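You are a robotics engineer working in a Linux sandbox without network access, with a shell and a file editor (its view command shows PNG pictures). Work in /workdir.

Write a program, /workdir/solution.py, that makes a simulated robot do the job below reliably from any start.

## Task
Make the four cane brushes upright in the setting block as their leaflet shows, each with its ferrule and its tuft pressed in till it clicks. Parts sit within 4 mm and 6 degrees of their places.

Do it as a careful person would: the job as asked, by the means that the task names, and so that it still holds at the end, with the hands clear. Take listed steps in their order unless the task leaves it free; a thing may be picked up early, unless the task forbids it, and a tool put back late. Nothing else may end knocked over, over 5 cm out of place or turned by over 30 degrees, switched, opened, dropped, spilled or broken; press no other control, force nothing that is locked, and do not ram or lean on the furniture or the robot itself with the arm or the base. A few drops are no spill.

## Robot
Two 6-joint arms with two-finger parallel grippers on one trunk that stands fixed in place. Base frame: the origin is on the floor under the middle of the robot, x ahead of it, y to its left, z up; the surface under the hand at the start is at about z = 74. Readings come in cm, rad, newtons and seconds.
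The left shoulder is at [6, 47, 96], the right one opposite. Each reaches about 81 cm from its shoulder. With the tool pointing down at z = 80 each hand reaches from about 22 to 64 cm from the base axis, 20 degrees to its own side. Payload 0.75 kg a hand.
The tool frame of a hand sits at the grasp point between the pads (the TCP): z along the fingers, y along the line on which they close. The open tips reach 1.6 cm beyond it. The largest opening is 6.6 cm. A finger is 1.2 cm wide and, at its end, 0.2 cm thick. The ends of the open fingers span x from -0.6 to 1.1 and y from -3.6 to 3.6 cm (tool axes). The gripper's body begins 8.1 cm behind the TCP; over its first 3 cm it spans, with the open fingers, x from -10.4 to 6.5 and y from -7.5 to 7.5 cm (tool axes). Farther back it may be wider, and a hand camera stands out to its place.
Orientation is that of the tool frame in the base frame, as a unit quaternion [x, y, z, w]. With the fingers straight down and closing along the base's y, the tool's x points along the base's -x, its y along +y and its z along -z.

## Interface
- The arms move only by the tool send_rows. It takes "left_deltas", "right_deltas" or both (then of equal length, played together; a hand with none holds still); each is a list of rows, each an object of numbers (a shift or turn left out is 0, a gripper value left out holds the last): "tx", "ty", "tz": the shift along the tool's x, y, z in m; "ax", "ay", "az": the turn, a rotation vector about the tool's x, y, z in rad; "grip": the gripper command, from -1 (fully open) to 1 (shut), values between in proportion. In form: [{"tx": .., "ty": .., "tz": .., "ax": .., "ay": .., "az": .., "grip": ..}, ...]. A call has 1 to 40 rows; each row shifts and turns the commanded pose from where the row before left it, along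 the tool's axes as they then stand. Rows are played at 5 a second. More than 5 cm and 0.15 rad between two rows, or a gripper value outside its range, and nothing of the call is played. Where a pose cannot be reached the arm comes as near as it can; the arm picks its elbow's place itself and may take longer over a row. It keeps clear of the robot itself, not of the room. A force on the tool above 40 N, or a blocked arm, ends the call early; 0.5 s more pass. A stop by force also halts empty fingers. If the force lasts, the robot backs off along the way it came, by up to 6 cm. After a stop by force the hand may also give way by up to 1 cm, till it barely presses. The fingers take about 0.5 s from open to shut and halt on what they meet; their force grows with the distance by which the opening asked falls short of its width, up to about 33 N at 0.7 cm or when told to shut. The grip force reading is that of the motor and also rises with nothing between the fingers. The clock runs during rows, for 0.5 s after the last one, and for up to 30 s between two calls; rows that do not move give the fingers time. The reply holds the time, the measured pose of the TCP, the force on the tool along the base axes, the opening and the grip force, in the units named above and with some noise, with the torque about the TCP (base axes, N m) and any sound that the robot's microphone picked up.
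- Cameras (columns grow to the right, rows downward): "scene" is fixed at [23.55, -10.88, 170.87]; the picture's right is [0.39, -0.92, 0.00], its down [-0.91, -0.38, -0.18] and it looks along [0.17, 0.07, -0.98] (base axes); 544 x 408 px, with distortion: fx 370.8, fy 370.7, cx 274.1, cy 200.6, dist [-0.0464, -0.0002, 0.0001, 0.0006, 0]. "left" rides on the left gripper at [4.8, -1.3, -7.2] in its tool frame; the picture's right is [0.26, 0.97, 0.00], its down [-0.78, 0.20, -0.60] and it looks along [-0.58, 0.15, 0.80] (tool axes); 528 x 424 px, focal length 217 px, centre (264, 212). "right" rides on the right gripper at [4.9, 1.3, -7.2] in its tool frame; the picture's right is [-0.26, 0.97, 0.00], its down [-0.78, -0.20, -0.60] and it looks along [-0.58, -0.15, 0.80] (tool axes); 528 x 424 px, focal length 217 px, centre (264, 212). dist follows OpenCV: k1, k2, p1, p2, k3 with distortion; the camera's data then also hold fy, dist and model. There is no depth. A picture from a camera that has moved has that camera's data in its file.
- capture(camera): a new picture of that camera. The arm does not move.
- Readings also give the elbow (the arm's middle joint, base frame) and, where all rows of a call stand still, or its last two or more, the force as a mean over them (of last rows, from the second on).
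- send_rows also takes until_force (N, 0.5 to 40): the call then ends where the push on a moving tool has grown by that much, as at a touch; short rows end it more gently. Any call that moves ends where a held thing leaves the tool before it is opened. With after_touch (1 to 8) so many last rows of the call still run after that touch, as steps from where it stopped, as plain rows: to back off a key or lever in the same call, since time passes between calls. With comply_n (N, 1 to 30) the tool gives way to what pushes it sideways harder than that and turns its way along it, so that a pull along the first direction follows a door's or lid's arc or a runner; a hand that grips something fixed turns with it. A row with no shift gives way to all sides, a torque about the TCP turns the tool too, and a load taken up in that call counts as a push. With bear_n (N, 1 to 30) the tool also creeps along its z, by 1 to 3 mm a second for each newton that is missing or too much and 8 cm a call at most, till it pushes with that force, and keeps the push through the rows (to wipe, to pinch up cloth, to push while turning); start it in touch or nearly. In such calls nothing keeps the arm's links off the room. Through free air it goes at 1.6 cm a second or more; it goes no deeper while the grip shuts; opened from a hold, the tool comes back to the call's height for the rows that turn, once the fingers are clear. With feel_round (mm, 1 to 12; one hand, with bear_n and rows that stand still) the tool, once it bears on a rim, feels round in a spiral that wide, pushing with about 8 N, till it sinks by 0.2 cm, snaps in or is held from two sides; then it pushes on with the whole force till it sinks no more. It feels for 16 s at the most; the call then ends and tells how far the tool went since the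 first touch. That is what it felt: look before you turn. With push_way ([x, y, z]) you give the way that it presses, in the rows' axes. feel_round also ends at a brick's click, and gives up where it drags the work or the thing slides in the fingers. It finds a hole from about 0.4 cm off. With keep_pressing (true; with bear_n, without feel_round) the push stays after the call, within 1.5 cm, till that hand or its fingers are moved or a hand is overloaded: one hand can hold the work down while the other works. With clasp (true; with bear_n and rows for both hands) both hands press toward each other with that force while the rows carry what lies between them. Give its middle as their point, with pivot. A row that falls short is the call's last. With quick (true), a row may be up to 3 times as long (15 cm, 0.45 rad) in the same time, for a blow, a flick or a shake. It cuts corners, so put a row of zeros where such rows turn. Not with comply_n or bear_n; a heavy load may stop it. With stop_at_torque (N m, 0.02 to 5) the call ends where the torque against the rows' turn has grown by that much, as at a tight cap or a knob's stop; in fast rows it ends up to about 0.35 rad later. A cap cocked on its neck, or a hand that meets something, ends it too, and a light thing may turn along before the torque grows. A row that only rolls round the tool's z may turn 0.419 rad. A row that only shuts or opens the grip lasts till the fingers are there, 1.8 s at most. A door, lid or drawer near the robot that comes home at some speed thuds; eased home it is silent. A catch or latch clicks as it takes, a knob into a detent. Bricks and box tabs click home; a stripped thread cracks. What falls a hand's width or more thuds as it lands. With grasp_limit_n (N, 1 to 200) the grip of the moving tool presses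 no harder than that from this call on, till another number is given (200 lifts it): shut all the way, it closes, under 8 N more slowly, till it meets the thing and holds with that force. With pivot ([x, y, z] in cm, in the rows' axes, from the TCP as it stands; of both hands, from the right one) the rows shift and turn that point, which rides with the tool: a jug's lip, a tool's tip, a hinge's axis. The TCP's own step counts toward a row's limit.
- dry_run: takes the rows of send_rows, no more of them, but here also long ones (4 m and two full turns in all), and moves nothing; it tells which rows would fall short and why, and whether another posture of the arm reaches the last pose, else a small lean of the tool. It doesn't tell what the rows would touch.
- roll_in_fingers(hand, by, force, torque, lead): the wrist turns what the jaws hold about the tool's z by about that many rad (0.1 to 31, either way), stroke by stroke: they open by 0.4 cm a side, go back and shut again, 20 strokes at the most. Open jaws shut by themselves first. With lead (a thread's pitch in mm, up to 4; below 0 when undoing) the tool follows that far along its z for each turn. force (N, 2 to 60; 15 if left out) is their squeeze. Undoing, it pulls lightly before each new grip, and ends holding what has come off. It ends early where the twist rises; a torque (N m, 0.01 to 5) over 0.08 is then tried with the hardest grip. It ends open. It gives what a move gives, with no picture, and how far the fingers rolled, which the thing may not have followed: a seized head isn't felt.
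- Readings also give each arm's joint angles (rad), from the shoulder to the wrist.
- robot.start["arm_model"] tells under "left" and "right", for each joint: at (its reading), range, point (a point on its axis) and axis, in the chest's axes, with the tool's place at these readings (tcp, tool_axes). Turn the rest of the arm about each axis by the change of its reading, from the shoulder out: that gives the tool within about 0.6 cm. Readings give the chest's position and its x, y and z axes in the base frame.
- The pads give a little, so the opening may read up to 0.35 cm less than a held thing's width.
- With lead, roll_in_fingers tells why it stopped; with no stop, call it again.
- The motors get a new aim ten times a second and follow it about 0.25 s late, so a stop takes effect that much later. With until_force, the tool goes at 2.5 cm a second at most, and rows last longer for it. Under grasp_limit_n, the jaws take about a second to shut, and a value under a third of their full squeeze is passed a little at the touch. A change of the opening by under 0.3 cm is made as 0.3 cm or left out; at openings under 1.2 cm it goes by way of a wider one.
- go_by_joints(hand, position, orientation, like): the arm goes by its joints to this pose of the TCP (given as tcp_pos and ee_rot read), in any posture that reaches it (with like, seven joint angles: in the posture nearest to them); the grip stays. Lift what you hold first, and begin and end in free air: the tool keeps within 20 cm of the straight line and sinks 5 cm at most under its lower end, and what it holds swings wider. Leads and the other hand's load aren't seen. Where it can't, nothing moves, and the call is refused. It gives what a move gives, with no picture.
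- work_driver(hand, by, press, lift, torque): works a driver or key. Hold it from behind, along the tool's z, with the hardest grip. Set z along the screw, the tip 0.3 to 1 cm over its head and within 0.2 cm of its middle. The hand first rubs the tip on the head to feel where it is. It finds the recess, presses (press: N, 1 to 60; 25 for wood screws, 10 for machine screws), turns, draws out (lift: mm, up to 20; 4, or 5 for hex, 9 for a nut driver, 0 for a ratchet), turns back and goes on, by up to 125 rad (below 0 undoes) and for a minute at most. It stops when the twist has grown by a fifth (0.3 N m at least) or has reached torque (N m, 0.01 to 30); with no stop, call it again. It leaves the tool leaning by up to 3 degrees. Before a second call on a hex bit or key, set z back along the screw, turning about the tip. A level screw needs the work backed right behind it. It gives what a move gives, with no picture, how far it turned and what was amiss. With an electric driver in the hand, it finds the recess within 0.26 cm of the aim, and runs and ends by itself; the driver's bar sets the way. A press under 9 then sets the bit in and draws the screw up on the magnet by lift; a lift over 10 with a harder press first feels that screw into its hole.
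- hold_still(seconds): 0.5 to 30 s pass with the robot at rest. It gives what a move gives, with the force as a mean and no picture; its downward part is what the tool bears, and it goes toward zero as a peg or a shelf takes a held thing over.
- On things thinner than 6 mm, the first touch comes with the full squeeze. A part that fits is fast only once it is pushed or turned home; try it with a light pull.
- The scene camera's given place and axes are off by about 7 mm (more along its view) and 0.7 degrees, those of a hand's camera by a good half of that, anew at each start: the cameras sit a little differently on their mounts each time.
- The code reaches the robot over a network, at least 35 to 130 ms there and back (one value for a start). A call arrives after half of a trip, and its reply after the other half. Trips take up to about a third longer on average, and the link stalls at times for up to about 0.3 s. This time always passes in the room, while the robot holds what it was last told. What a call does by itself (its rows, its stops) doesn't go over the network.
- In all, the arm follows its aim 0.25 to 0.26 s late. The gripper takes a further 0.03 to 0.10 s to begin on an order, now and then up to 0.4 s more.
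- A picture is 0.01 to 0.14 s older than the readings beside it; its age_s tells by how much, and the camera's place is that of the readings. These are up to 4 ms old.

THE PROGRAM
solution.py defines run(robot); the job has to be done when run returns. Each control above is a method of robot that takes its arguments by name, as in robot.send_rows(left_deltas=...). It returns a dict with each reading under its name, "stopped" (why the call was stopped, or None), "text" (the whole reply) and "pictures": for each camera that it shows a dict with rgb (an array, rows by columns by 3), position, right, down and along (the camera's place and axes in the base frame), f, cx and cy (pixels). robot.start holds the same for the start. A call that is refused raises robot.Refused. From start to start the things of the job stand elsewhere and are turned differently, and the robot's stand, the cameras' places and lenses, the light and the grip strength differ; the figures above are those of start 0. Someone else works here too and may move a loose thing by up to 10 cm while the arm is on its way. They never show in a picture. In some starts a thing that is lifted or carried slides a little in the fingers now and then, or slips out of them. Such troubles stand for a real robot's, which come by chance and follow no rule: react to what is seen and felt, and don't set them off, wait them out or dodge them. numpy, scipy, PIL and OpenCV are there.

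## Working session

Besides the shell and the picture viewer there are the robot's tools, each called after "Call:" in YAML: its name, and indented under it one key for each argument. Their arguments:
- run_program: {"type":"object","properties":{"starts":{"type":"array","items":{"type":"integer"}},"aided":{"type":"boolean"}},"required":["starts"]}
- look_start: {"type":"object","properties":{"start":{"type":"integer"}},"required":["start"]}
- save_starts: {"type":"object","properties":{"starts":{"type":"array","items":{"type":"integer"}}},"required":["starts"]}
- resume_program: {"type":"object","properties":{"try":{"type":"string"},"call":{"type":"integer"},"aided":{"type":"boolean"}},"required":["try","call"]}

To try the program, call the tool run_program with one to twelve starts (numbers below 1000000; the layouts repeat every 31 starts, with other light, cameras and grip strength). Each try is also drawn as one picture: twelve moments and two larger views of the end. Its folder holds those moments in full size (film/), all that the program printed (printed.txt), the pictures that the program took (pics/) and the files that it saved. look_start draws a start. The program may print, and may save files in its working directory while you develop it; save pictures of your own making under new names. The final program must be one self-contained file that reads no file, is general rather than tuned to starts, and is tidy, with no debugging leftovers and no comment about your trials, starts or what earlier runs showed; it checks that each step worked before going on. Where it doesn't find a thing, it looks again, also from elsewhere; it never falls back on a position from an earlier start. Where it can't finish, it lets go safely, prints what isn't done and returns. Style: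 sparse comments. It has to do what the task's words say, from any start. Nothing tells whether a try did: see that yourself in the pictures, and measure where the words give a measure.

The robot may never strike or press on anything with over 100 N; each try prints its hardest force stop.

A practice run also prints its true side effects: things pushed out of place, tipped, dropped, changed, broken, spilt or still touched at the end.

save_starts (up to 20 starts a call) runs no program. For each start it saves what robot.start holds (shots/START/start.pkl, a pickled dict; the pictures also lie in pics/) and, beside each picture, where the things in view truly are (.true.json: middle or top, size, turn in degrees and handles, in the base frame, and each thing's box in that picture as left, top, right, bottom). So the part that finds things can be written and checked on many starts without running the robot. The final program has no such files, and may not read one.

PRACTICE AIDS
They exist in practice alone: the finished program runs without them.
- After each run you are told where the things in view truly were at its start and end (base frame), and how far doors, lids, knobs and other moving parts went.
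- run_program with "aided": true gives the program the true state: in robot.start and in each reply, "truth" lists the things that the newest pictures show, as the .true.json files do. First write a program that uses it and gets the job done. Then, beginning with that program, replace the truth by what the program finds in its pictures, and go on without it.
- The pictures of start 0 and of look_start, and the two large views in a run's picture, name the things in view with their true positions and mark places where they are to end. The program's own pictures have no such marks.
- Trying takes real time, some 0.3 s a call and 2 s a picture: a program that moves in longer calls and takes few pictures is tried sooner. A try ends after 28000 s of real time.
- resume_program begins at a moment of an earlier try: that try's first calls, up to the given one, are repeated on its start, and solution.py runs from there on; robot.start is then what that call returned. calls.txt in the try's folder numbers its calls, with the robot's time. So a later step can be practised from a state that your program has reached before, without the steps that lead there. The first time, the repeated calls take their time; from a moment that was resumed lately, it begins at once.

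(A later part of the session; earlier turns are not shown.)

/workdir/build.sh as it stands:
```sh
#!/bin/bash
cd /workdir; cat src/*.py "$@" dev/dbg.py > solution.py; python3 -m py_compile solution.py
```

```bash
cd /workdir && cat src/c_arm.py src/d_find.py
```

```text
# ---------------------------------------------------------------- arms

JOINTS = [0, 1, 3, 4, 5, 6]
ROW_KEYS = ("tx", "ty", "tz", "ax", "ay", "az")
WIDEST = 6.6
STIFFNESS = np.array([105, 195, 255, 45, 45, 15.0]) * 100
# Joint offsets, sag of three joints, turn and shift of the tool, shift of the arm's foot.
ERROR_SPREAD = np.array([0.02, 0.012, 0.012, 0.04, 0.04, 0.04, 0.006, 0.008, 0.008,
                         0.006, 0.006, 0.006, 0.1, 0.1, 0.1, 1.2, 1.2, 0.15])


class Arm:
    """One arm, commanded in joint space, with a fitted model of where its fingers truly are."""

    def __init__(self, robot, side):
        self.robot, self.side = robot, side
        start = robot.start
        model = start["arm_model"][side]
        chest = np.array(start["chest position"], float)
        self.zero = np.array(model["at"])[JOINTS]
        self.pivots = np.array(model["point"])[JOINTS] + chest
        self.axes = unit(np.array(model["axis"])[JOINTS])
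        self.limits = np.array(model["range"])[JOINTS]
        self.tool = pose(Rotation.from_matrix(np.array(model["tool_axes"]).T).as_matrix(), model["tcp"] + chest)
        shoulder, elbow, wrist = self.pivots[[1, 2, 4]]
        self.links = norm(elbow - shoulder), norm(wrist - elbow), norm(self.tool[:3, 3] - wrist)
        self.stretched = self.zero[2] - np.arccos(unit(elbow - shoulder) @ unit(wrist - elbow))
        T, J = self.chain(np.zeros(6))
        self.senses = np.sign([J[5, 0], *(J[3:, 3:] * T[:3, [2, 1, 2]]).sum(0)])
        self.errors = np.zeros(len(ERROR_SPREAD))
        self.sightings = []
        self.read(start)
        self.command = self.q.copy()
        self.grip = 1 - 2 * min(self.gap / WIDEST, 1)
        self.given_mount = inv(self.chain(self.q)[0]) @ camera_pose(start["pictures"][side])
        self.mount = self.given_mount
        self.grey = np.full(3, 150.0)
        self.part = self.held = None

    def chain(self, q):
        """The tool's pose by the readings, and its Jacobian (shifts, then turns)."""
        R, t, pivots, axes = np.eye(3), np.zeros(3), np.empty((6, 3)), np.empty((6, 3))
        for i in range(6):
            pivots[i], axes[i] = R @ self.pivots[i] + t, R @ self.axes[i]
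            R = R @ rot(self.axes[i] * (q[i] - self.zero[i]))
            t = pivots[i] - R @ self.pivots[i]
        T = pose(R, t) @ self.tool
        return T, np.vstack([np.cross(axes, T[:3, 3] - pivots).T, axes.T])

    def true(self, q, errors=None):
        e = self.errors if errors is None else errors
        bent = q + e[:6]
        bent[[1, 2, 4]] += e[6:9] * self.chain(q)[1][2, [1, 2, 4]] / [50, 40, 20]
        T, J = self.chain(bent)
        return shifted(T @ pose(rot(e[9:12]), e[12:15]), e[15:18]), J

    @property
    def T(self):
        return self.true(self.q)[0]

    def radial(self, point):
        return bearing(np.asarray(point, float) - self.pivots[0])

    def unchain(self, T, near):
        """The inverse of chain with the elbow up and the wrist as it is in near, or None."""
        upper, fore, hand = self.links
        v = carry(T, [0, 0, -hand]) - self.pivots[1]
        d = norm(v)
        if not 12 < d < upper + fore:
            return None
        bend = np.arccos((d * d - upper ** 2 - fore ** 2) / (2 * upper * fore))
        slope = np.arccos(v[2] / d) - np.arctan2(fore * np.sin(bend), upper + fore * np.cos(bend))
        arm = [self.senses[0] * np.arctan2(v[1], v[0]), slope - self.stretched, bend + self.stretched]
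        R = self.chain(np.r_[arm, 0, 0, 0])[0][:3, :3].T @ T[:3, :3]
        options = []
        for side in (1, -1):
            roll = np.arctan2(side * R[1, 2], side * R[0, 2])
            tip = side * np.arccos(np.clip(R[2, 2], -1, 1))
            rest = (rot(UP * roll) @ rot([0, tip, 0])).T @ R
            options.append(np.r_[arm, self.senses[1:] * [roll, tip, np.arctan2(rest[1, 0], rest[0, 0])]])
        return min(options, key=lambda q: norm(q - near))

    def posture(self, T, near=np.array([0, 0, 0, 0, 1.0, 0])):
        """Joint readings that put the fingers at T, or None."""
        plain = shifted(T @ inv(pose(rot(self.errors[9:12]), self.errors[12:15])), -self.errors[15:18])
        bent = self.unchain(plain, near)
        if bent is None:
            return None
        q = bent - self.errors[:6]
        q[[1, 2, 4]] -= self.errors[6:9] * self.chain(q)[1][2, [1, 2, 4]] / [50, 40, 20]
        inside = (q > self.limits[:, 0] + 0.03).all() and (q < self.limits[:, 1] - 0.03).all()
        return q if inside and q[2] > self.stretched + 0.15 else None

    def refine(self, T, weights):
        at, J = self.chain(self.q)
        miss = np.r_[T[:3, 3] - at[:3, 3], rotvec(T @ inv(at))]
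        W = np.repeat(weights, 3) ** -2.0
        self.q = self.q + np.linalg.solve(J.T @ (J * W[:, None]) + np.eye(6) / 0.001 ** 2, J.T @ (W * miss))

    def read(self, reply):
        self.reply = reply
        self.q = np.array(reply[self.side + "_joint angles"], float)[JOINTS]
        self.gap = reply[self.side + "_finger_gap"]
        R = Rotation.from_quat(reply[self.side + "_ee_rot"]).as_matrix()
        self.refine(pose(R, reply[self.side + "_tcp_pos"]), (0.005, 0.001))

    def look(self):
        picture = self.robot.capture(camera=self.side)["pictures"][self.side]
        self.refine(camera_pose(picture) @ inv(self.given_mount), (0.005, 0.0003))
        view = View(picture, self.T @ self.mount, self.grey)
        view.hide_fingers(self.T, self.gap)
        return view

    def calibrate(self):
        """Finds how the camera shows the table's grey and, from the fingers in its picture, how it sits."""
        picture = self.robot.capture(camera=self.side)["pictures"][self.side]
        self.grey = np.median(picture["rgb"][20:150, 150:-150].reshape(-1, 3), 0)
        view, fingers, fits = View(picture, self.given_mount, self.grey), finger_edges(self.gap), []
        spread = [0.003] * 3 + [0.45, 0.3, 0.45]
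        for darkest in (75, 110):
            silhouette = copy.copy(view)
            silhouette.image, silhouette.fields = np.maximum(view.image, darkest), {}
            rough = Fit([silhouette], fingers, np.eye(4), spread, about=self.given_mount, search=8, reaches=(4,))
            fits.append(Fit([view], fingers, rough.T, spread, about=self.given_mount, reaches=(3, 2, 2)))
        fit = max(fits, key=lambda f: f.support)
        if fit.support > 0.7:
            self.mount = inv(fit.T) @ self.given_mount
        return fit.support > 0.7

    def learn(self, seen, landmark, information):
        """Refits the error model to one more sighting of a landmark; seen is its pose in the camera."""
        noise = np.linalg.inv(information + 1e-6 * np.eye(6)) + np.diag([0.0012] * 3 + [0.015] * 3) ** 2
        self.sightings = self.sightings[:5] + self.sightings[5:][-14:] + [
            (self.q.copy(), seen, landmark, np.linalg.cholesky(np.linalg.inv(noise)).T)]

        def misses(x):
            out = []
            for q, seen, landmark, scale in self.sightings:
                D = inv(landmark) @ self.true(q, x * ERROR_SPREAD)[0] @ self.mount @ seen
                out.append(scale @ np.r_[cv2.Rodrigues(D[:3, :3])[0].ravel(), D[:3, 3]])
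            return np.array(out)
        x = self.errors / ERROR_SPREAD
        miss = misses(x)
        J = np.stack([(misses(x + d) - miss) / 1e-3 for d in 1e-3 * np.eye(len(x))], -1)
        step, weight = np.zeros(len(x)), np.ones(len(miss))
        for _ in range(4):
            H = np.einsum("k,kia,kib->ab", weight, J, J) + np.eye(len(x))
            step = -np.linalg.solve(H, np.einsum("k,kia,ki->a", weight, J, miss) + x)
            weight = 1 / (1 + ((miss + J @ step) ** 2).sum(1) / 20)
        self.errors = (x + step) * ERROR_SPREAD

    # ---- motion

    def anchor(self, T):
        """Goes to T by the robot's own planner, after which the commanded pose is known."""
        q = self.posture(T)
        T = self.chain(q)[0]
        self.read(self.robot.go_by_joints(
            hand=self.side, position=T[:3, 3].tolist(), like=np.insert(q, 2, 0).tolist(),
            orientation=Rotation.from_matrix(T[:3, :3]).as_quat().tolist()))
        self.command = q

    def play(self, commands, speed=1.0, rest=0, **options):
        """Takes the joints' command through these values; gives the robot's words."""
        rows, last = [], self.command
        at = self.chain(last)[0]
        for command in commands:
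            J = self.chain((last + command) / 2)[1] @ (command - last)
            parts = max(norm(J[:3]) / 3, norm(J[3:]) / 0.11, np.abs(command - last).max() / 0.12) / speed
            for share in np.linspace(0, 1, int(parts) + 2)[1:]:
                to = self.chain(last + (command - last) * share)[0]
                step = inv(at) @ to
                rows.append(dict(zip(ROW_KEYS, np.r_[step[:3, 3] / 100, rotvec(step)].tolist()), grip=self.grip))
                at = to
            last = command
        rows += [{"grip": self.grip}] * rest
        self.command, heard = np.array(last), ""
        for i in range(0, len(rows), 40):
            reply = self.robot.send_rows(**{self.side + "_deltas": rows[i:i + 40]}, **options)
            self.read(reply)
            heard += reply["text"]
            if reply["stopped"]:
                self.command = self.q.copy()
                raise Trouble(f"the {self.side} arm {reply['stopped']}")
        if np.abs(self.command - self.q)[3:].max() > 0.5:
            same = self.unchain(at, self.q)
            self.command = self.q.copy() if same is None else same
        return heard

    def lead(self, way, q):
        """How far the command has to lead each joint for it to move that way against its friction."""
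        load = abs(self.chain(q)[1][2, 1]) / 65
        low = np.array([-4.5, -38 * load, -18, -3, -10, -5]) / 1000
        high = np.array([4.5, -10 * load, 5, 3, 1, 5]) / 1000
        return (low + high) / 2 + (high - low) / 2 * np.clip(way / 0.002, -1, 1)

    def follow(self, path, speed=1.0, rest=0):
        """Passes through these joint readings in free air."""
        commands, last = [], self.q
        for q in path:
            commands.append(q + self.lead(q - last, q))
            last = q
        self.play(commands, speed, rest)

    def line(self, start, T, step=2.5):
        """Joint readings on the straight way from the readings start to the pose T, or None."""
        at, path = self.true(start)[0], [start]
        turn, shift = rotvec(inv(at) @ T), T[:3, 3] - at[:3, 3]
        for share in np.linspace(0, 1, int(max(norm(shift), 25 * norm(turn)) / step) + 2)[1:]:
            q = self.posture(pose(at[:3, :3] @ rot(turn * share), at[:3, 3] + shift * share), path[-1])
            if q is None or np.abs(q - path[-1]).max() > 0.7:
                return None
            path.append(q)
        return path[1:]

    def straight(self, T, speed=1.0, rest=0):
        path = self.line(self.q, T)
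        if path is None:
            raise Trouble(f"out of the {self.side} arm's reach")
        self.follow(path, speed, rest)

    def glide(self, shift, speed=0.14, rest=1):
        """Shifts the command without turning it."""
        at, path = self.chain(self.command)[0], [self.command]
        for share in np.linspace(0, 1, int(norm(shift) / 1.6) + 2)[1:]:
            path.append(self.unchain(shifted(at, shift * share), path[-1]))
            if path[-1] is None:
                raise Trouble(f"out of the {self.side} arm's reach")
        return self.play(path[1:], speed, rest)

    def descent(self, goal, keenness):
        """A way down onto goal on which each big joint keeps turning one way against its friction.

        Gives the shift per cm of height, and the matrix that turns shifts into those joints' progress.
        """
        q = self.posture(goal)
        if q is None:
            raise Trouble(f"out of the {self.side} arm's reach")
        rates = np.linalg.inv(self.chain(q)[1])[:3, :3]
        falling = -rates[:, 2]
        senses = np.array([1, 1, 1 if falling[2] > -0.004 else -1])
        wanted = senses * np.maximum(senses * falling, keenness * np.array([0.003, 0, 0.016]))
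        level = np.linalg.solve(rates[::2, :2], (wanted - falling)[::2])
        return np.r_[-level, 1], senses[:, None] * rates

    def bearing_down(self, point):
        """What the joints' command needs on top for each newton with which a point of the tool is to push down."""
        at, J = self.true(self.q)
        return -(J[2] + np.cross(J[3:].T, at[:3, :3] @ point)[:, 2]) / STIFFNESS

    def jaws(self, gap):
        self.grip = float(np.clip(1 - 2 * gap / WIDEST, -1, 1))
        self.play([], rest=3)


# ---------------------------------------------------------------- finding things

def find_block(view):
    """The setting block's pose by a search of the whole table, or None."""
    places = np.mgrid[30:80:1.25, -45:45:1.5].reshape(2, -1).T
    found = []
    for yaw in range(-60, 61, 5):
        poses = np.tile(pose(rot(UP * np.radians(yaw)), UP * BLOCK_TOP), (len(places), 1, 1))
        poses[:, :2, 3] = places
        scores = BLOCK.score(view, poses, max(2.0, 0.55 * view.f[0] / (view.eye[2] - TABLE)))
        found += [(scores[i], poses[i]) for i in np.argsort(-scores)[:3]]
    fits = [Fit([view], BLOCK, T, [0.01, 0.01, 0.05, 1, 1, 0.5], search=4, reaches=(2, 2))
            for _, T in sorted(found, key=lambda f: -f[0])[:8]]
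    fit = max(fits, key=lambda f: f.count)
    dbg('find block', np.array([f.support for f in fits]), fit.count)
    if fit.support < 0.45 or fit.count < 100:
        return None
    return pose(rot(UP * np.radians(bearing(fit.T[:3, 0]))), [*fit.T[:2, 3], BLOCK_TOP])


def resting_spread(T, across, height):
    """How a part at rest may be off: it can turn on the table but hardly tilt."""
    return [0.012, 0.012, 0.06 if lean(T) > 45 else 1e-4, across, across, height]


def hints(view, shape, model, allowed):
    """Scored poses in which this one view might show the part."""
    s0, _, s1, _, paint, _ = max(model.bands, key=lambda band: band[5])
    like = cv2.GaussianBlur(likeness(view.tones, np.float32(PAINTS[paint])), (0, 0), 1.2) * view.free
    seeds = np.argwhere(like[::2, ::2] > 0.4)[:, ::-1] * 2.0
    poses = []
    for stance in shape.stances:
        key = carry(stance, UP * (s0 + s1) / 2)
        places = view.on_level(seeds, key[2])
        places = places[np.linalg.norm(places - view.eye, axis=1) < 55]
        places = places[np.unique(np.round(places[:, :2] / 0.4) @ [1, 1e4], return_index=True)[1]]
        places = places[allowed(places)]
        poses.append(np.tile(stance, (len(places), 1, 1)))
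        poses[-1][:, :3, 3] += places - key
    poses = np.concatenate(poses)
    if not len(poses):
        return []
    scores = np.concatenate([model.score(view, poses[i:i + 4000], 1.5) for i in range(0, len(poses), 4000)])
    return [(scores[i], poses[i]) for i in np.argsort(-scores)[:400] if scores[i] > 0.3]


def find_parts(views, shape, colour, allowed, most):
    """The best places for such a part, checked against all views: (score, pose), best first."""
    model, middle, tried, found = shape.model(colour), UP * shape.length / 2, [], []
    for _, T in sorted((h for view in views for h in hints(view, shape, model, allowed)), key=lambda h: -h[0]):
        if len(tried) == 3 * most + 2:
            break
        if any(norm(carry(T, middle) - carry(P, middle)) < 1.6 and (lean(T) > 45) == (lean(P) > 45) for P in tried):
            continue
        tried.append(T)
        seeing = [v for v in views if v.shows(v.project(carry(T, shape.skin))).mean() > 0.7 and norm(v.eye - T[:3, 3]) < 60]
        if seeing:
            seeing.sort(key=lambda v: -model.score(v, T[None], 2.5)[0])
            T = Fit(seeing[:3], model, T, resting_spread(T, 0.4, 0.25 if shape is CANE else 0.1),
                    about=pose(None, carry(T, middle)), search=3, reaches=(), tries=450).T
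            scores = sorted((model.score(v, T[None], 1.5)[0] for v in seeing), reverse=True)
            scores = (scores + [0.5 * scores[0]])[:max(2, len(scores) * 3 // 4)]
            found.append((np.mean(scores) - 0.04 * (lean(T) > 45), T))
    best = []
    for score, T in sorted(found, key=lambda f: -f[0]):
        if all(norm(carry(T, middle) - carry(P, middle)) > 1.7 for _, P in best):
            best.append((score, T))
    return best
```

```bash
cd /workdir && cat src/e_plan.py src/f_job.py
```

```text
# ---------------------------------------------------------------- keeping clear

TIP = np.array([0.42, 0.0, 1.0])
HOVER = 5.0


class Part:
    def __init__(self, shape, colour, T):
        self.shape, self.colour, self.T = shape, colour, T
        self.model, self.fixed = shape.model(colour), False

    def __str__(self):
        return f"{self.colour} {self.shape.name}".strip()

    @property
    def middle(self):
        return carry(self.T, UP * self.shape.length / 2)

    def distance(self, points):
        x, y, s = carry(inv(self.T), points).T
        beyond = np.maximum(-s, s - self.shape.length)
        return np.hypot(np.maximum(np.hypot(x, y) - self.shape.radius(s), 0), np.maximum(beyond, 0))


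def box_distance(points, T, half):
    return np.linalg.norm(np.maximum(np.abs(carry(inv(T), points)) - half, 0), axis=1)


def grip_on(s, pitch, roll=0):
    """The tool's pose in a part's frame when it holds the part s from its foot."""
    return placing(pointing(roll, pitch), TIP, UP * s)


class Room:
    """What is known to stand on the table, and where the hands fit in between."""

    def __init__(self, arms):
        self.arms, self.block, self.parts, self.holder = arms, None, [], []

    def obstacles(self, arm, skip=None):
        """A function that gives the distances of points from each thing in the way of this arm."""
        other, = (a for a in self.arms if a is not arm)
        hand = cKDTree(carry(other.T, hand_points(round(other.gap, 1))))
        parts = [p for p in self.parts if p is not skip and p is not arm.part]

        def distances(points):
            x, y, z = carry(inv(self.block), points).T
            leaflet = np.maximum.reduce([4 + 0.25 * (z + 2.8) - x, z - 25, np.abs(y) - 32])
            rows = [points[:, 2] - TABLE, leaflet, hand.query(points, distance_upper_bound=12)[0] - 0.5,
                    box_distance(points, shifted(self.block, -1.4 * UP), (3.2, 13, 1.4))]
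            rows += [box_distance(points, T, half) for T, half in self.holder]
            return np.array(rows + [p.distance(points) for p in parts])
        return distances

    def ease(self, arm, goal, gap, distances, near=None):
        """The cost of working with the tool at goal, and the posture for it."""
        q = arm.posture(goal) if near is None else arm.posture(goal, near)
        if q is None or abs(q[4]) < 0.22:
            return np.inf, None
        above = arm.posture(shifted(goal, HOVER * UP), q)
        if above is None:
            return np.inf, None
        points = hand_points(gap)
        margins = 0.2 + 0.09 * np.linalg.norm(points - TIP, axis=1)
        crowding = (margins / np.maximum(distances(carry(goal, points)), 1e-3)).max(1)
        if crowding.max() > 2:
            return np.inf, None
        straight_wrist = min(abs(q[4]), abs(above[4])) if q[4] * above[4] > 0 else 0
        strain = np.maximum([(1 - min(q[2], above[2])) / 0.3, (0.6 - straight_wrist) / 0.2, (q[1] - 1.0) / 0.12], 0)
        return (crowding ** 2).sum() + (strain ** 2).sum() + 0.1 * (q[3] ** 2 + q[5] ** 2), q

    def best_turn(self, arm, frame, grip, gap, distances):
        """The easiest way round a part's axis for this grip: its cost and the tool's pose in the frame."""
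        grips = [pose(rot(UP * np.radians(roll))) @ grip for roll in range(0, 360, 8)]
        costs = [self.ease(arm, frame @ g, gap, distances)[0] for g in grips]
        return min(costs), grips[int(np.argmin(costs))]

    def route(self, arm, T, q=None):
        """Joint readings on a clear way to the pose T."""
        q = arm.posture(T) if q is None else q
        if q is None:
            raise Trouble(f"out of the {arm.side} arm's reach")
        distances, start = self.obstacles(arm), arm.T
        points = hand_points(round(arm.gap, 1))
        if arm.part:
            points = np.vstack([points, carry(arm.held, arm.part.shape.skin)])

        def way_out(at, posture, lift, draw):
            path = arm.line(posture, shifted(at, UP * lift - draw * heading(arm.radial(at[:3, 3]))))
            return path and [posture] + path

        def slack(path):
            poses = [arm.chain(p)[0] for p in path]
            clear = np.array([distances(carry(arm.true(p)[0], points)).min() for p in path])
            ends = [np.array([norm(P[:3, 3] - poses[i][:3, 3]) for P in poses]) for i in (0, -1)]
            wanted = np.minimum.reduce([np.full(len(path), 3.0), clear[0] + 0.2 * ends[0], clear[-1] + 0.2 * ends[1]])
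            return (clear - wanted).min()

        options = []
        for lifts in ((0, 0), (3, 0), (0, 4), (4, 4), (8, 0), (0, 8), (8, 8), (13, 4), (4, 13), (13, 13), (19, 19)):
            for draw in (0.1, 0.7):
                up, down = way_out(start, arm.q, lifts[0], draw * lifts[0]), way_out(T, q, lifts[1], draw * lifts[1])
                if up and down:
                    steps = int(np.abs(down[-1] - up[-1]) @ [25, 25, 18, 4, 8, 4] / 1.5) + 2
                    legs = [up, list(np.linspace(up[-1], down[-1], steps)), down[::-1]]
                    options.append((slack(sum(legs, [])), legs))
                    if options[-1][0] > -0.3:
                        return legs
        if options and max(o[0] for o in options) > -1.2:
            return max(options, key=lambda o: o[0])[1]
        raise Trouble(f"no clear way for the {arm.side} hand")

    def lookout(self, arm, point, toward, spans, slopes):
        """A pose from which the hand's camera sees the point beneath its fingers, looking about toward."""
        distances, points, best = self.obstacles(arm), hand_points(round(arm.gap, 1)), (np.inf, None)
        for turn, span, slope, aside in itertools.product(range(-40, 41, 10), spans, slopes, (-20, 0, 20)):
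            ray = heading(toward + turn) * np.cos(np.radians(slope)) - UP * np.sin(np.radians(slope))
            cost = (turn / 25) ** 2 + (span / spans[0]) ** 2 + ((slope - slopes[0]) / 20) ** 2 + (aside / 30) ** 2
            T = placing(pointing(toward + turn + aside, 78 - slope), arm.mount[:3, 3], point - span * ray)
            q = arm.posture(T) if cost < best[0] else None
            if q is not None and q[2] > 0.5:
                clear = distances(carry(T, points)).min()
                cost += (2.5 / max(clear - 1.5, 1e-3)) ** 2
                best = min(best, (cost, T), key=lambda o: o[0])
        if best[0] > 50:
            raise Trouble(f"the {arm.side} camera finds no place to look from")
        return best[1]


# ---------------------------------------------------------------- the job

class Brush:
    def __init__(self, colour, hole):
        self.colour, self.hole, self.parts = colour, hole, {}

    def mouth(self, shape):
        """Where the foot of this kind of part goes in."""
        return self.hole if shape is CANE else carry(self.parts[CANE].T, UP * CANE.length)


class Job:
    def __init__(self, robot):
        self.robot = robot
        self.left, self.right = Arm(robot, "left"), Arm(robot, "right")
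        self.room = Room((self.left, self.right))
        self.brushes = []

    # ---- moving

    def travel(self, arm, T):
        for leg in self.room.route(arm, T):
            if norm(leg[-1] - leg[0]) > 0.01:
                arm.follow(leg[1:][::-2][::-1], 0.7 if arm.part else 1.0)
        arm.play([], rest=1)

    def park(self, arm):
        place = arm.pivots[0] * [0, 0.65, 0] + [36, 0, TABLE + 24]
        if norm(arm.T[:3, 3] - place) > 5:
            self.travel(arm, pose(pointing(arm.radial(place), 20), place))

    def close_in(self, arm, point, goal, aim, keenness, stop, tolerance):
        """Brings a point of the tool down to stop above its place in goal, which aim looks for anew."""
        self.travel(arm, shifted(goal, arm.descent(goal, keenness)[0] * HOVER))
        goal = aim()
        for attempt in range(4):
            way, progress = arm.descent(goal, keenness)
            arm.straight(shifted(goal, way * HOVER), 0.4)
            arm.straight(shifted(goal, way * 3.2), 0.2)
            for height, look in ((2.2, True), (1.2, False), (0.5, True), (0, False)):
                step = carry(goal, point) + UP * stop + way * height - carry(arm.T, point)
                arm.glide(np.linalg.solve(progress, np.maximum(progress @ step, 0)))
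                if look:
                    goal = aim()
                miss = carry(arm.T, point) - carry(goal, point)
                dbg('  cone', height, 'miss', miss - way * height - UP * stop, 'rot', (rotvec(arm.T @ inv(goal)) * 57.3).round(1), ((arm.command - arm.q) * 1000).round(), way if height > 2 else '')
            if np.hypot(*miss[:2]) < tolerance * (1 + 0.3 * attempt) and norm(rotvec(inv(goal) @ arm.T)) < 0.06:
                return
            arm.straight(shifted(arm.T, UP * 2.5), 0.3)
        raise Trouble(f"the {arm.side} hand does not get to its place")

    # ---- seeing

    def sight(self, arm):
        """A view from the hand; where it shows the block, that corrects the model of the arm."""
        view, block = arm.look(), self.room.block
        doubt = max(4 / (1 + len(arm.sightings)), 1)
        if unit(view.eye - block[:3, 3])[2] > 0.22 and view.shows(view.project(carry(block, BLOCK.points))).sum() > 80:
            fit = Fit([view], BLOCK, block, doubt * np.repeat([0.012, 0.25], 3), about=view.T, search=2 + doubt)
            fit = Fit([view], BLOCK, fit.T, [0.05] * 3 + [1.0] * 3, reaches=(2, 2))
            dbg('  block', arm.side, 'sup %.2f n %d' % (fit.support, fit.count), np.degrees(rotvec(inv(block) @ fit.T)), (inv(block) @ fit.T)[:3, 3])
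            if fit.support > 0.5 and fit.count > 60:
                arm.learn(inv(view.T) @ fit.T, block, fit.information)
                view.T = arm.T @ arm.mount
        return view

    def measure(self, part, views, spread):
        fit = Fit(views, part.model, part.T, spread, about=pose(None, part.middle), search=4)
        dbg('  part', part, 'sup %.2f n %d' % (fit.support, fit.count), fit.x.round(1), fmt(fit.T), near(part.shape.name, part.middle))
        if fit.support < 0.3:
            raise Trouble(f"the {part} is not where it was")
        part.T = fit.T

    def measure_held(self, arm, views, doubt):
        fit = Fit(views, arm.part.model, arm.T @ arm.held, doubt * np.array([0.015, 0.05, 0.015, 0.15, 0.08, 0.15]),
                  about=arm.T @ pose(None, TIP), search=2 * doubt)
        dbg('  held', arm.part, 'sup %.2f n %d' % (fit.support, fit.count), fit.x.round(1), fmt(fit.T), near(arm.part.shape.name, fit.T[:3, 3]))
        arm.part.T, arm.held = fit.T, inv(arm.T) @ fit.T

    # ---- taking

    def grasp(self, arm, part, grip, spread):
        def aim():
            self.measure(part, [self.sight(arm)], spread)
            return part.T @ grip
        arm.jaws(part.shape.opening)
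        self.close_in(arm, TIP, part.T @ grip, aim, 0.5, 0.05, 0.3)
        held = inv(arm.T) @ part.T
        arm.jaws(0)
        s = carry(inv(held), TIP)[2]
        dbg('gap', arm.gap, s)
        held[1, 3] -= carry(held, UP * s)[1]
        arm.part, arm.held = part, held

    def pick(self, arm, part, grip):
        lying = lean(part.T) > 45
        self.grasp(arm, part, grip, [0.01, 0.01, 0.04 if lying else 1e-4, 0.4, 0.4, 0.15])
        arm.straight(shifted(arm.T, UP * 4.5), 0.25, rest=1)
        self.measure_held(arm, [arm.look()], 1)

    def let_go(self, arm):
        arm.part.T, shape = arm.T @ arm.held, arm.part.shape
        arm.jaws(shape.opening)
        arm.part = arm.held = None

    def hand_over(self, giver, taker, pitch):
        part = giver.part
        place = upright(carry(self.room.block, [-17, 10, 7]))
        level = giver.T @ giver.held
        _, grip = self.room.best_turn(giver, place, inv(giver.held), 1.8, self.room.obstacles(giver))
        grips = [pose(rot(UP * np.radians(r))) @ inv(giver.held) for r in range(0, 360, 8)]
        grip = max(grips, key=lambda g: g[:3, 2] @ heading(giver.radial(place[:3, 3]) - 10))
        self.travel(giver, place @ grip)
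        self.measure_held(giver, [giver.look()], 2)
        cost, grip = self.room.best_turn(taker, part.T, grip_on(part.shape.hold, pitch), part.shape.opening,
                                         self.room.obstacles(taker, part))
        dbg('handover', cost, bearing((part.T @ grip)[:3, 2]), giver.q)
        self.grasp(taker, part, grip, [0.03, 0.03, 1e-4, 0.5, 0.5, 0.5])
        self.let_go(giver)
        giver.straight(giver.T @ pose(None, [0, 0, -6]), 0.5)
        self.measure_held(taker, [taker.look()], 1.5)

    def fetch(self, part, brush):
        shape, room, right, left = part.shape, self.room, self.right, self.left
        seat = upright(brush.mouth(shape) - UP * shape.depth)
        around = room.obstacles(right, brush.parts.get(CANE))
        around = room.obstacles(right)
        plans = []
        for pitch in range(25, 91, 5):
            cost, _ = room.best_turn(right, seat, grip_on(shape.hold, pitch), 2.8, around)
            if np.isfinite(cost):
                if shape is CANE:
                    plans.append((cost, pitch, None))
                else:
                    more, grip = room.best_turn(right, part.T, grip_on(shape.hold, pitch), shape.opening, room.obstacles(right, part))
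                    plans.append((cost + more, pitch, grip))
        dbg('plans', [(round(float(c), 1), p) for c, p, _ in plans])
        _, pitch, grip = min(plans, key=lambda p: p[0])
        if grip is None:
            plans = [room.best_turn(left, part.T, grip_on(3.7, p), shape.opening, room.obstacles(left, part)) for p in (75, 90, 105)]
            dbg('left', [round(float(p[0]), 1) for p in plans])
            self.pick(left, part, min(plans, key=lambda p: p[0])[1])
            self.hand_over(left, right, pitch)
        else:
            dbg('pick', pitch, bearing((part.T @ grip)[:3, 2]), right.posture(part.T @ grip))
            self.pick(right, part, grip)

    # ---- putting in

    def align(self, brush):
        """Measures the held part and its socket from two sides; gives the tool's pose for entering."""
        right, shape = self.right, self.right.part.shape
        if shape is CANE:
            outline, guess, sway = BLOCK, self.room.block, [0.004] * 3
        else:
            outline = cane_model(brush.colour, capped=shape is TUFT)
            guess, sway = brush.parts[CANE].T, [0.02, 0.02, 1e-4]
        mouth = pose(None, brush.mouth(shape))
        local = inv(guess) @ mouth
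        views = [self.sight(right), self.sight(self.left)]
        fingers = hand_points(round(right.gap, 1))
        nearer = (fingers[:, 2] > -8) & (fingers[:, 1] * carry(inv(right.T), views[1].T[:3, 3])[1] > 0)
        views[1] = views[1].without(carry(right.T, fingers[nearer]))
        bare = [view.without(carry(right.T @ right.held, shape.skin)) for view in views]
        fits = [Fit([view], outline, guess, sway + [d] * 3, about=mouth, search=4) for view, d in zip(bare, (0.15, 0.3))]
        views[1].T = bare[1].T = shifted(views[1].T, (fits[0].T @ local - fits[1].T @ local)[:3, 3])
        socket = Fit(bare, outline, fits[0].T, sway + [0.15] * 3, about=mouth, reaches=(3, 2, 2))
        brush.found = (socket.T @ local)[:3, 3]
        dbg('  socket', ['%.2f' % f.support for f in fits + [socket]], (fits[0].T @ local - fits[1].T @ local)[:3, 3], brush.found, fmt(socket.T), near('cane', brush.hole))
        if shape is not CANE:
            brush.parts[CANE].T = socket.T
        self.measure_held(right, views, 1.5)
        R = turn_onto(right.part.T[:3, 2], UP) @ right.T[:3, :3]
        return placing(R, right.held[:3, 3], brush.found)

    def insert(self, brush):
        right, left, room = self.right, self.left, self.room
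        part = right.part
        shape, mouth = part.shape, brush.mouth(part.shape)
        cost, grip = room.best_turn(right, upright(mouth - UP * shape.depth), inv(right.held), 2.8, room.obstacles(right))
        goal = upright(mouth) @ grip
        dbg('place', cost, bearing(goal[:3, 2]), right.posture(goal))
        self.travel(right, shifted(goal, right.descent(goal, 1)[0] * HOVER))
        left.jaws(0)
        self.travel(left, room.lookout(left, mouth + UP, bearing(goal[:3, 2]) - 90, (15, 18, 22, 26), (30, 40, 50) if shape is CANE else (10, 20, 30)))
        self.close_in(right, right.held[:3, 3], goal, lambda: self.align(brush), 1, 0.3, 0.1)
        foot, mouth = right.held[:3, 3], brush.found
        start = right.chain(right.command)[0][2, 3] - right.T[2, 3]
        for k in range(14):
            right.glide(-UP * 0.3)
            at = carry(right.T, foot) - mouth
            lag = start - (right.chain(right.command)[0][2, 3] - right.T[2, 3])
            dbg('  sink', at, 'lag %.2f' % lag, right.reply['right_ft_force'])
            if lag > 0.7:
                break
        right.look(), left.look()
        dbg(near(shape.name, mouth), near('cane', mouth))
        if at[2] > -0.3:
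            raise Trouble("it does not go in")
        if shape is not CANE:
            base, q0, T0 = right.command.copy(), right.q.copy(), right.T
            for force in range(4, 37, 4):
                sunk = right.posture(shifted(T0, UP * (carry(right.T, foot) - carry(T0, foot))[2]), q0) - q0
                heard = right.play([base + sunk + force * right.bearing_down(foot)], 0.3, rest=2)
                dbg('  press', force, carry(right.T, foot) - mouth, right.reply['right_ft_force'], (rotvec(right.T @ inv(T0)) * 57.3).round(1))
                if "click" in heard:
                    break
            right.look(), left.look()
            dbg(near(shape.name, mouth), near('cane', mouth))
        right.play([right.q + right.lead(np.zeros(6), right.q)], 0.3, rest=1)
        self.let_go(right)
        part.fixed, brush.parts[shape] = True, part
        right.straight(shifted(right.T, -3 * heading(bearing(right.T[:3, 2])) + UP * 1.5), 0.3)
        right.look(), left.look()
        dbg('done', part, fmt(part.T), near(shape.name, mouth), near('cane', mouth))
```

```bash
cd /workdir && for f in dev/aided.py dev/collect.py dev/dbg.py dev/show.py dev/multi.py dev/ed.py dev/lib.py dev/det.py; do echo "#### $f"; cat $f; done
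```

```text
#### dev/aided.py
def truth_pose(t,length):
    c=np.array(t['centre'],float)
    a=heading(t['yaw']+90) if t['tilt']>45 else UP
    return upright(c-a*length/2,a)
COL=dict(red='flax',blue='iris',black='pine',white='coconut')
def setup(robot):
    J=Job(robot); L,R=J.left,J.right
    L.anchor(pose(pointing(-20,0),[35,35,100])); R.anchor(pose(pointing(20,0),[35,-35,100]))
    B=J.room.block=find_block(View(robot.capture(camera='scene')['pictures']['scene'])); T0=list(DBG['truth']); DBG['B']=B
    W=B@inv(pose(None,[60.7,-8.0,BLOCK_TOP])); dbg('B',B[:3,3],bearing(B[:3,0]))
    for t in T0:
        n=t['name']
        if 'bound' in n: J.room.parts.append(Part(CANE,n.split('-')[0],W@truth_pose(t,10.2)))
        elif 'ferrule' in n: J.room.parts.append(Part(FERRULE,'',W@truth_pose(t,1.8)))
        elif 'holder' in n: J.room.holder.append((W@pose(rot(UP*np.radians(t['yaw'])),t['centre']),np.array(t['size'])/2))
        elif 'tuft' in n: J.room.parts.append(Part(TUFT,n.split()[0],W@truth_pose(t,8.5)))
    for a in (L,R): dbg(a.calibrate(),(inv(a.given_mount)@a.mount)[:3,3],a.grey)
    for a,looks in ((R,[((-8,-6,17),35,30),((-18,0,20),15,5),((-8,-18,19),70,10),((-13,-8,20),-60,10),((-22,-20,23),0,5)]),(L,[((-8,8,15),-45,35),((-12,22,17),-70,0),((-18,20,21),-15,0)])):
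        for p,yaw,th in looks:
            J.travel(a,B@pose(pointing(yaw,th),p)); v=J.sight(a); VIEWS[v.id].update(T=v.T.copy(),B=B,W=W)
        if a is R: J.park(R)
    J.brushes=[Brush(c,carry(B,[0,y,0])) for c,y in zip(COL,HOLES)]
    return J
def do(J,shape,b):
    dbg('=====',shape.name,b.colour)
    ps=[p for p in J.room.parts if p.shape is shape and not p.fixed and p.colour in ('',b.colour,COL[b.colour])]
    if shape is not CANE: J.park(J.left)
    J.fetch(min(ps,key=lambda p:p.middle[0]),b); J.insert(b)
    if shape is CANE: J.park(J.right)
def run(robot):
    J=setup(robot)
    for shape,i in SEQ: do(J,shape,J.brushes[i])
SEQ=[(CANE,0),(FERRULE,0),(TUFT,0)]
#### dev/collect.py
def run(robot):
    J=setup(robot); L,R=J.left,J.right; J.park(L)
    ts=[p for p in J.room.parts if p.shape is TUFT]; p=ts[int(robot.start['right_tcp_pos'][0]*100)%4]
    c,g=J.room.best_turn(R,p.T,grip_on(2.5,50),4.2,J.room.obstacles(R,p)); dbg(p,c)
    J.pick(R,p,g); R.look()
    H=carry(J.room.block,[-8,0,11]); J.travel(R,placing(pointing(10,50),TIP,H))
    L.jaws(0); J.travel(L,J.room.lookout(L,H-UP,-70,(13,),(0,))); R.look(); L.look()
#### dev/dbg.py
import pickle, time, os
np.set_printoptions(precision=2,suppress=True,linewidth=200)
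_F=open('dbg.txt','w')
DBG={'n':0,'truth':None,'t':0,'fits':[],'calls':0,'moves':[]}
def dbg(*a): print('%6.1f #%d'%(DBG['t'],DBG['calls']),*a,file=_F,flush=True)
def truth(name): return [t for t in (DBG['truth'] or []) if name in t['name']]
def tr(name): return [(t['name'][:8],t['centre'],t['yaw'],t['tilt']) for t in truth(name)]
_last=[None]
def fmt(T): return '%s/%s'%(T[:3,3],np.degrees(np.arcsin(T[:3,2])).round(1))
def near(name,p):
    t=tr(name); t=min(t,key=lambda t:norm(np.array(t[1])-p)) if t else None; return t and '<%s %d %d>'%t[1:]
class EndOfLog(BaseException): pass
class Tap:
    def __init__(s,r,replay=None):
        s._r=r; s.Refused=r.Refused; s.log=[]; s.old=[]
        if replay:
            s.dir='/workdir/runs/'+replay[0]; D=pickle.load(open(s.dir+'/dbg.pkl','rb')); s.old=D['log'][:replay[1]]; s.start=D['start']
        else: s.start=r.start
        DBG['truth']=s.start.get('truth')
    def __getattr__(s,n):
        def g(**k):
            i=DBG['calls']
            if i<len(s.old):
                assert s.old[i][0]==n,('replay differs',i,n,s.old[i][0])
                r=dict(s.old[i][2])
                if 'refused' in r:
                    DBG['calls']+=1; s.log.append(s.old[i]); raise s.Refused(r['refused'])
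                if n=='capture': r['pictures']={k['camera']:dict(r['pic'],rgb=cv2.imread(s.dir+'/v%04d.png'%(i+1))[...,::-1].copy())}
            else:
                try: r=getattr(s._r,n)(**k)
                except s.Refused as e:
                    DBG['calls']+=1; s.log.append((n,k,{'refused':str(e)})); dbg('REFUSED',n,e); raise
            DBG['calls']+=1
            if r.get('truth') is not None: DBG['truth']=r['truth']
            DBG['t']=r.get('time_s',DBG['t'])
            extra=[l for l in r['text'].split('\n') if not l.startswith(('time_s','left_','right_','chest','left joints','right joints','taken'))]
            if extra: dbg('TEXT',n,extra)
            keep={a:b for a,b in r.items() if a!='pictures'}
            if n=='capture':
                DBG['pic']=p=r['pictures'][k['camera']]; keep['pic']={a:b for a,b in p.items() if a!='rgb'}
                cv2.imwrite('v%04d.png'%DBG['calls'],np.asarray(p['rgb'])[...,::-1])
                VIEWS[DBG['calls']]=dict(side=k['camera'],truth=DBG['truth'],pic=keep['pic'])
            s.log.append((n,k,keep))
            return r
        return g
_Fit=Fit
class Fit(_Fit):
    def __init__(s,views,outline,guess,spread,*a,**k):
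        _Fit.__init__(s,views,outline,guess,spread,*a,**k); i=0
        for view,uv in zip(views,getattr(s,'traces',[])):
            DBG['fits'].append(dict(id=view.id,uv=uv,w=s.weight[i:i+len(uv)],T=s.T,VT=view.T.copy(),guess=guess,sup=s.support,x=s.x,k=(type(outline).__name__,len(uv)))); i+=len(uv)
_vi=View.__init__
def _v(self,*a,**k):
    _vi(self,*a,**k); self.id=DBG['calls']
View.__init__=_v
_look=Arm.look
VIEWS={}
def look(self,*a,**k):
    v=_look(self,*a,**k)
    VIEWS[v.id].update(T=v.T.copy(),mount=self.mount,gap=self.gap,q=self.q.copy(),grey=self.grey)
    return v
Arm.look=look
_play=Arm.play
def play(self,commands,*a,**k):
    q0,c0=self.q.copy(),self.command.copy()
    try: return _play(self,commands,*a,**k)
    finally: DBG['moves'].append(dict(n=DBG['calls'],side=self.side,q0=q0,c0=c0,cs=np.array(commands),q=self.q.copy(),c=self.command.copy(),T=self.T))
Arm.play=play
_run=run
def run(robot):
    tap=Tap(robot,globals().get('REPLAY'))
    try: _run(tap)
    except Exception as e:
        import traceback; dbg(traceback.format_exc()[-900:]); print('CRASH',repr(e))
    finally: pickle.dump(dict(views=VIEWS,fits=DBG['fits'],log=tap.log,start=tap.start,moves=DBG['moves']),open('dbg.pkl','wb'))
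#### dev/show.py
import sys,pickle,cv2,numpy as np,argparse
a=argparse.ArgumentParser(); a.add_argument('run'); a.add_argument('ids',nargs='*',type=int); a.add_argument('-s',type=float,default=1); a.add_argument('-c',type=int,default=3); a.add_argument('-k',default=None); a.add_argument('-n',action='store_true'); a.add_argument('-g',type=float,default=0.8)
a=a.parse_args(); d='/workdir/runs/'+a.run; D=pickle.load(open(d+'/dbg.pkl','rb')); ims=[]
print(list(D['views'])) if not a.ids else None
for i in a.ids or list(D['views'])[:12]:
    im=cv2.imread(d+'/v%04d.png'%i); im=(255*(im/255.)**a.g).astype(np.uint8); s=a.s
    im=cv2.resize(im,None,fx=s,fy=s,interpolation=cv2.INTER_CUBIC if s>1 else cv2.INTER_AREA)
    for f in {f.get('k',j):f for j,f in enumerate(D['fits']) if f['id']==i}.values():
        if f['id']==i and not a.n:
            for u,w in zip(f['uv'],f['w']):
                if np.abs(u).max()<2000: cv2.circle(im,tuple(((u+.5)*s-.5).round().astype(int)),1 if s>1.2 else 0,(0,255,0) if w>.4 else (0,0,255),-1)
    if D['views'].get(i,{}).get('side','scene')!='scene': im=im[::-1,::-1].copy()
    if a.k: k=[int(int(x)*s) for x in a.k.split(',')]; im=im[k[1]:k[3],k[0]:k[2]].copy()
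    cv2.putText(im,str(i),(3,14),0,0.5,(0,255,255),1); ims.append(im)
h=max(i.shape[0] for i in ims); w=max(i.shape[1] for i in ims); c=min(a.c,len(ims)); M=np.zeros((-(-len(ims)//c)*h,c*w,3),np.uint8)
for k,im in enumerate(ims): M[k//c*h:k//c*h+im.shape[0],k%c*w:k%c*w+im.shape[1]]=im
cv2.imwrite('/workdir/v/m.png',M)
#### dev/multi.py
"""multi.py 'opts' run:id run:id ... -> montage"""
import sys,os,cv2,numpy as np,pickle
ims=[]
for a in sys.argv[3:]:
    r,i=a.split(':'); i=int(i)
    if i<0: i=list(pickle.load(open('/workdir/runs/%s/dbg.pkl'%r,'rb'))['views'])[i]
    os.system('python3 /workdir/dev/show.py %s %d %s'%(r,i,sys.argv[1])); ims.append(cv2.imread('/workdir/v/m.png'))
c=int(sys.argv[2])
while len(ims)%c: ims.append(ims[0]*0)
cv2.imwrite('/workdir/v/m.png',np.vstack([np.hstack(ims[i:i+c]) for i in range(0,len(ims),c)]))
#### dev/ed.py
def sub(f,a,b,c=1):
    s=open(f).read(); assert a in s,(f,a); open(f,'w').write(s.replace(a,b) if c==0 else s.replace(a,b,c))
def between(f,a,b,new):
    s=open(f).read(); i=s.index(a); j=s.index(b,i) if b else len(s); open(f,'w').write(s[:i]+new+s[j:])
#### dev/lib.py
import pickle,numpy as np,glob,json,time
exec(''.join(open(f).read() for f in sorted(glob.glob('/workdir/src/*.py'))))
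np.set_printoptions(precision=2,suppress=True,linewidth=220)
def dbg(*a): print(*a)
class Rb:
    def __init__(s,n=1): s.start=pickle.load(open('/workdir/shots/%d/start.pkl'%n,'rb'))
#### dev/det.py
import sys
__name__='x'; exec(open('dev/paint.py').read())
from multiprocessing import Pool
cv2.setNumThreads(1)
def one(run):
    Vs=list(views(run)); B=Vs[0].info['B']; t0=time.time()
    tr={}
    for V in Vs:
        for s,c,T in things(V): tr[(s.name,c,tuple(T[:2,3].round()))]=(s,c,T)
    def allowed(p):
        x,y,z=carry(inv(B),p).T
        return (x>-35)&(x<15)&(abs(y)<42)&((abs(x)>3.6)|(abs(y)>13.4))
    out=run[5:]; masks=[]
    for s,cs in ((CANE,['red','blue','black','white']),(TUFT,['flax','iris','pine','coconut']),(FERRULE,[''])):
        for m in masks: Vs=[v.without(m) for v in Vs]
        for c in cs:
            f=find_parts(Vs,s,c,allowed,4 if s is FERRULE else 1); ts=[T for a,b,T in tr.values() if a is s and b==c]; o=''
            for sc,T in f[:len(ts)+1]:
                m=UP*s.length/2; P=min(ts,key=lambda P:norm(carry(P,m)-carry(T,m))); e=norm(carry(P,m)-carry(T,m)); ok=e<1.5 and T[:3,2]@P[:3,2]>.97
                o+=' %d%s'%(sc*100,'/%d'%(e*10) if ok else 'X' if e>1.5 else 'R')
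            if s is not FERRULE: masks.append(carry(f[0][1],s.skin))
            out+=' |'+(c[:3] or 'fer')+o
    return out+' %.0fs'%(time.time()-t0)
for r in sys.argv[1:]: print(one(r),flush=True)
```

```bash
cd /workdir && ./build.sh dev/aided.py dev/collect.py && ls runs | tail -5 && cat dev/paint.py dev/prof.py dev/offline.py | head -120
```

```text
017_start18
017_start26
017_start3
017_start9
off
import sys
exec(open('dev/lib.py').read())
def truth_pose(t,length):
    c=np.array(t['centre'],float); a=heading(t['yaw']+90) if t['tilt']>45 else UP
    return upright(c-a*length/2,a)
def views(run):
    D=pickle.load(open(run+'/dbg.pkl','rb'))
    for i,v in D['views'].items():
        if 'W' in v:
            V=View(dict(v['pic'],rgb=cv2.imread(run+'/v%04d.png'%i)[...,::-1]),v['T'],v['grey']); V.hide_fingers(v['T']@inv(v['mount']),v['gap']); V.id=i; V.info=v
            yield V
def things(V,truth=None):
    for t in truth or V.info['truth']:
        n=t['name']
        if 'bound' in n: yield CANE,n.split('-')[0],V.info['W']@truth_pose(t,10.2)
        elif 'ferrule' in n: yield FERRULE,'',V.info['W']@truth_pose(t,1.8)
        elif 'tuft' in n and 'holder' not in n: yield TUFT,n.split()[0],V.info['W']@truth_pose(t,8.5)
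if __name__=='__main__':
    S={}
    for run in sys.argv[1:]:
        for V in views(run):
            for shape,col,T in things(V):
                e=carry(inv(T),V.eye)
                if norm(e)>42 or abs(unit(e)[2])>.9: continue
                for s0,r0,s1,r1,paint,n in shape.model(col).bands:
                    if s1-s0<.5 or (shape is TUFT and s0<1): continue
                    P=np.array([UP*s+heading(bearing(e)+a)*(r0+r1)/2 for s in np.linspace(s0+.2,s1-.2,6) for a in (-30,-15,0,15,30)])
                    uv=V.project(carry(T,P))
                    if V.shows(uv).all(): S.setdefault(paint,[]).append(sample(V.tones,uv))
    for k,v in S.items():
        a=np.vstack(v); m=np.median(a,0); lo,hi=np.percentile(a,[10,90],0)
        print('%-8s'%k,len(v),m,'sd',(hi-lo)/2.56,'q10',lo,'q90',hi)
import sys
__name__='x'; exec(open('dev/paint.py').read())
def rect(V,T,s0=-.5,s1=9.2,w=2,k=45):
    e=carry(inv(T),V.eye); f=heading(bearing(e)+90)
    S,U=np.meshgrid(np.arange(s1,s0,-1/k),np.arange(-w,w,1/k),indexing='ij')
    im=sample(V.image,V.project(carry(T,S[...,None]*UP+U[...,None]*f))); im=np.ascontiguousarray(np.clip(255*(im[...,::-1]/255)**.75,0,255).astype(np.uint8))
    for s in range(int(s0),int(s1)+1): y=int((s1-s)*k); cv2.line(im,(0,y),(25,y),(255,0,0)); cv2.line(im,(im.shape[1]-25,y),(im.shape[1],y),(255,0,0)); cv2.putText(im,str(s),(0,y-2),0,.4,(255,0,0))
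    for u in (-1,0,1): im[::6,int((u+w)*k)]=(0,0,255)
    cv2.putText(im,'%d d%.0f e%.0f'%(V.id,norm(e-UP*3),np.degrees(np.arcsin(unit(e-UP*3)[2]))),(30,12),0,.45,(0,0,255))
    return im
"""python3 dev/offline.py RUN [N] [file]: replays a run's replies through solution.py"""
import sys,os,time
run=sys.argv[1]; n=int(sys.argv[2]) if len(sys.argv)>2 else 10**6
src=open(sys.argv[3] if len(sys.argv)>3 else '/workdir/solution.py').read()
os.makedirs('/workdir/runs/off',exist_ok=True); os.chdir('/workdir/runs/off')
G={'__name__':'sol'}; exec(compile(src,'solution.py','exec'),G); G['REPLAY']=(run,n)
class R:
    class Refused(Exception): pass
    def __getattr__(s,n): raise G['EndOfLog']()
t=time.time()
try: G['run'](R())
except G['EndOfLog']: print('end of log')
print('cpu',time.time()-t)
```

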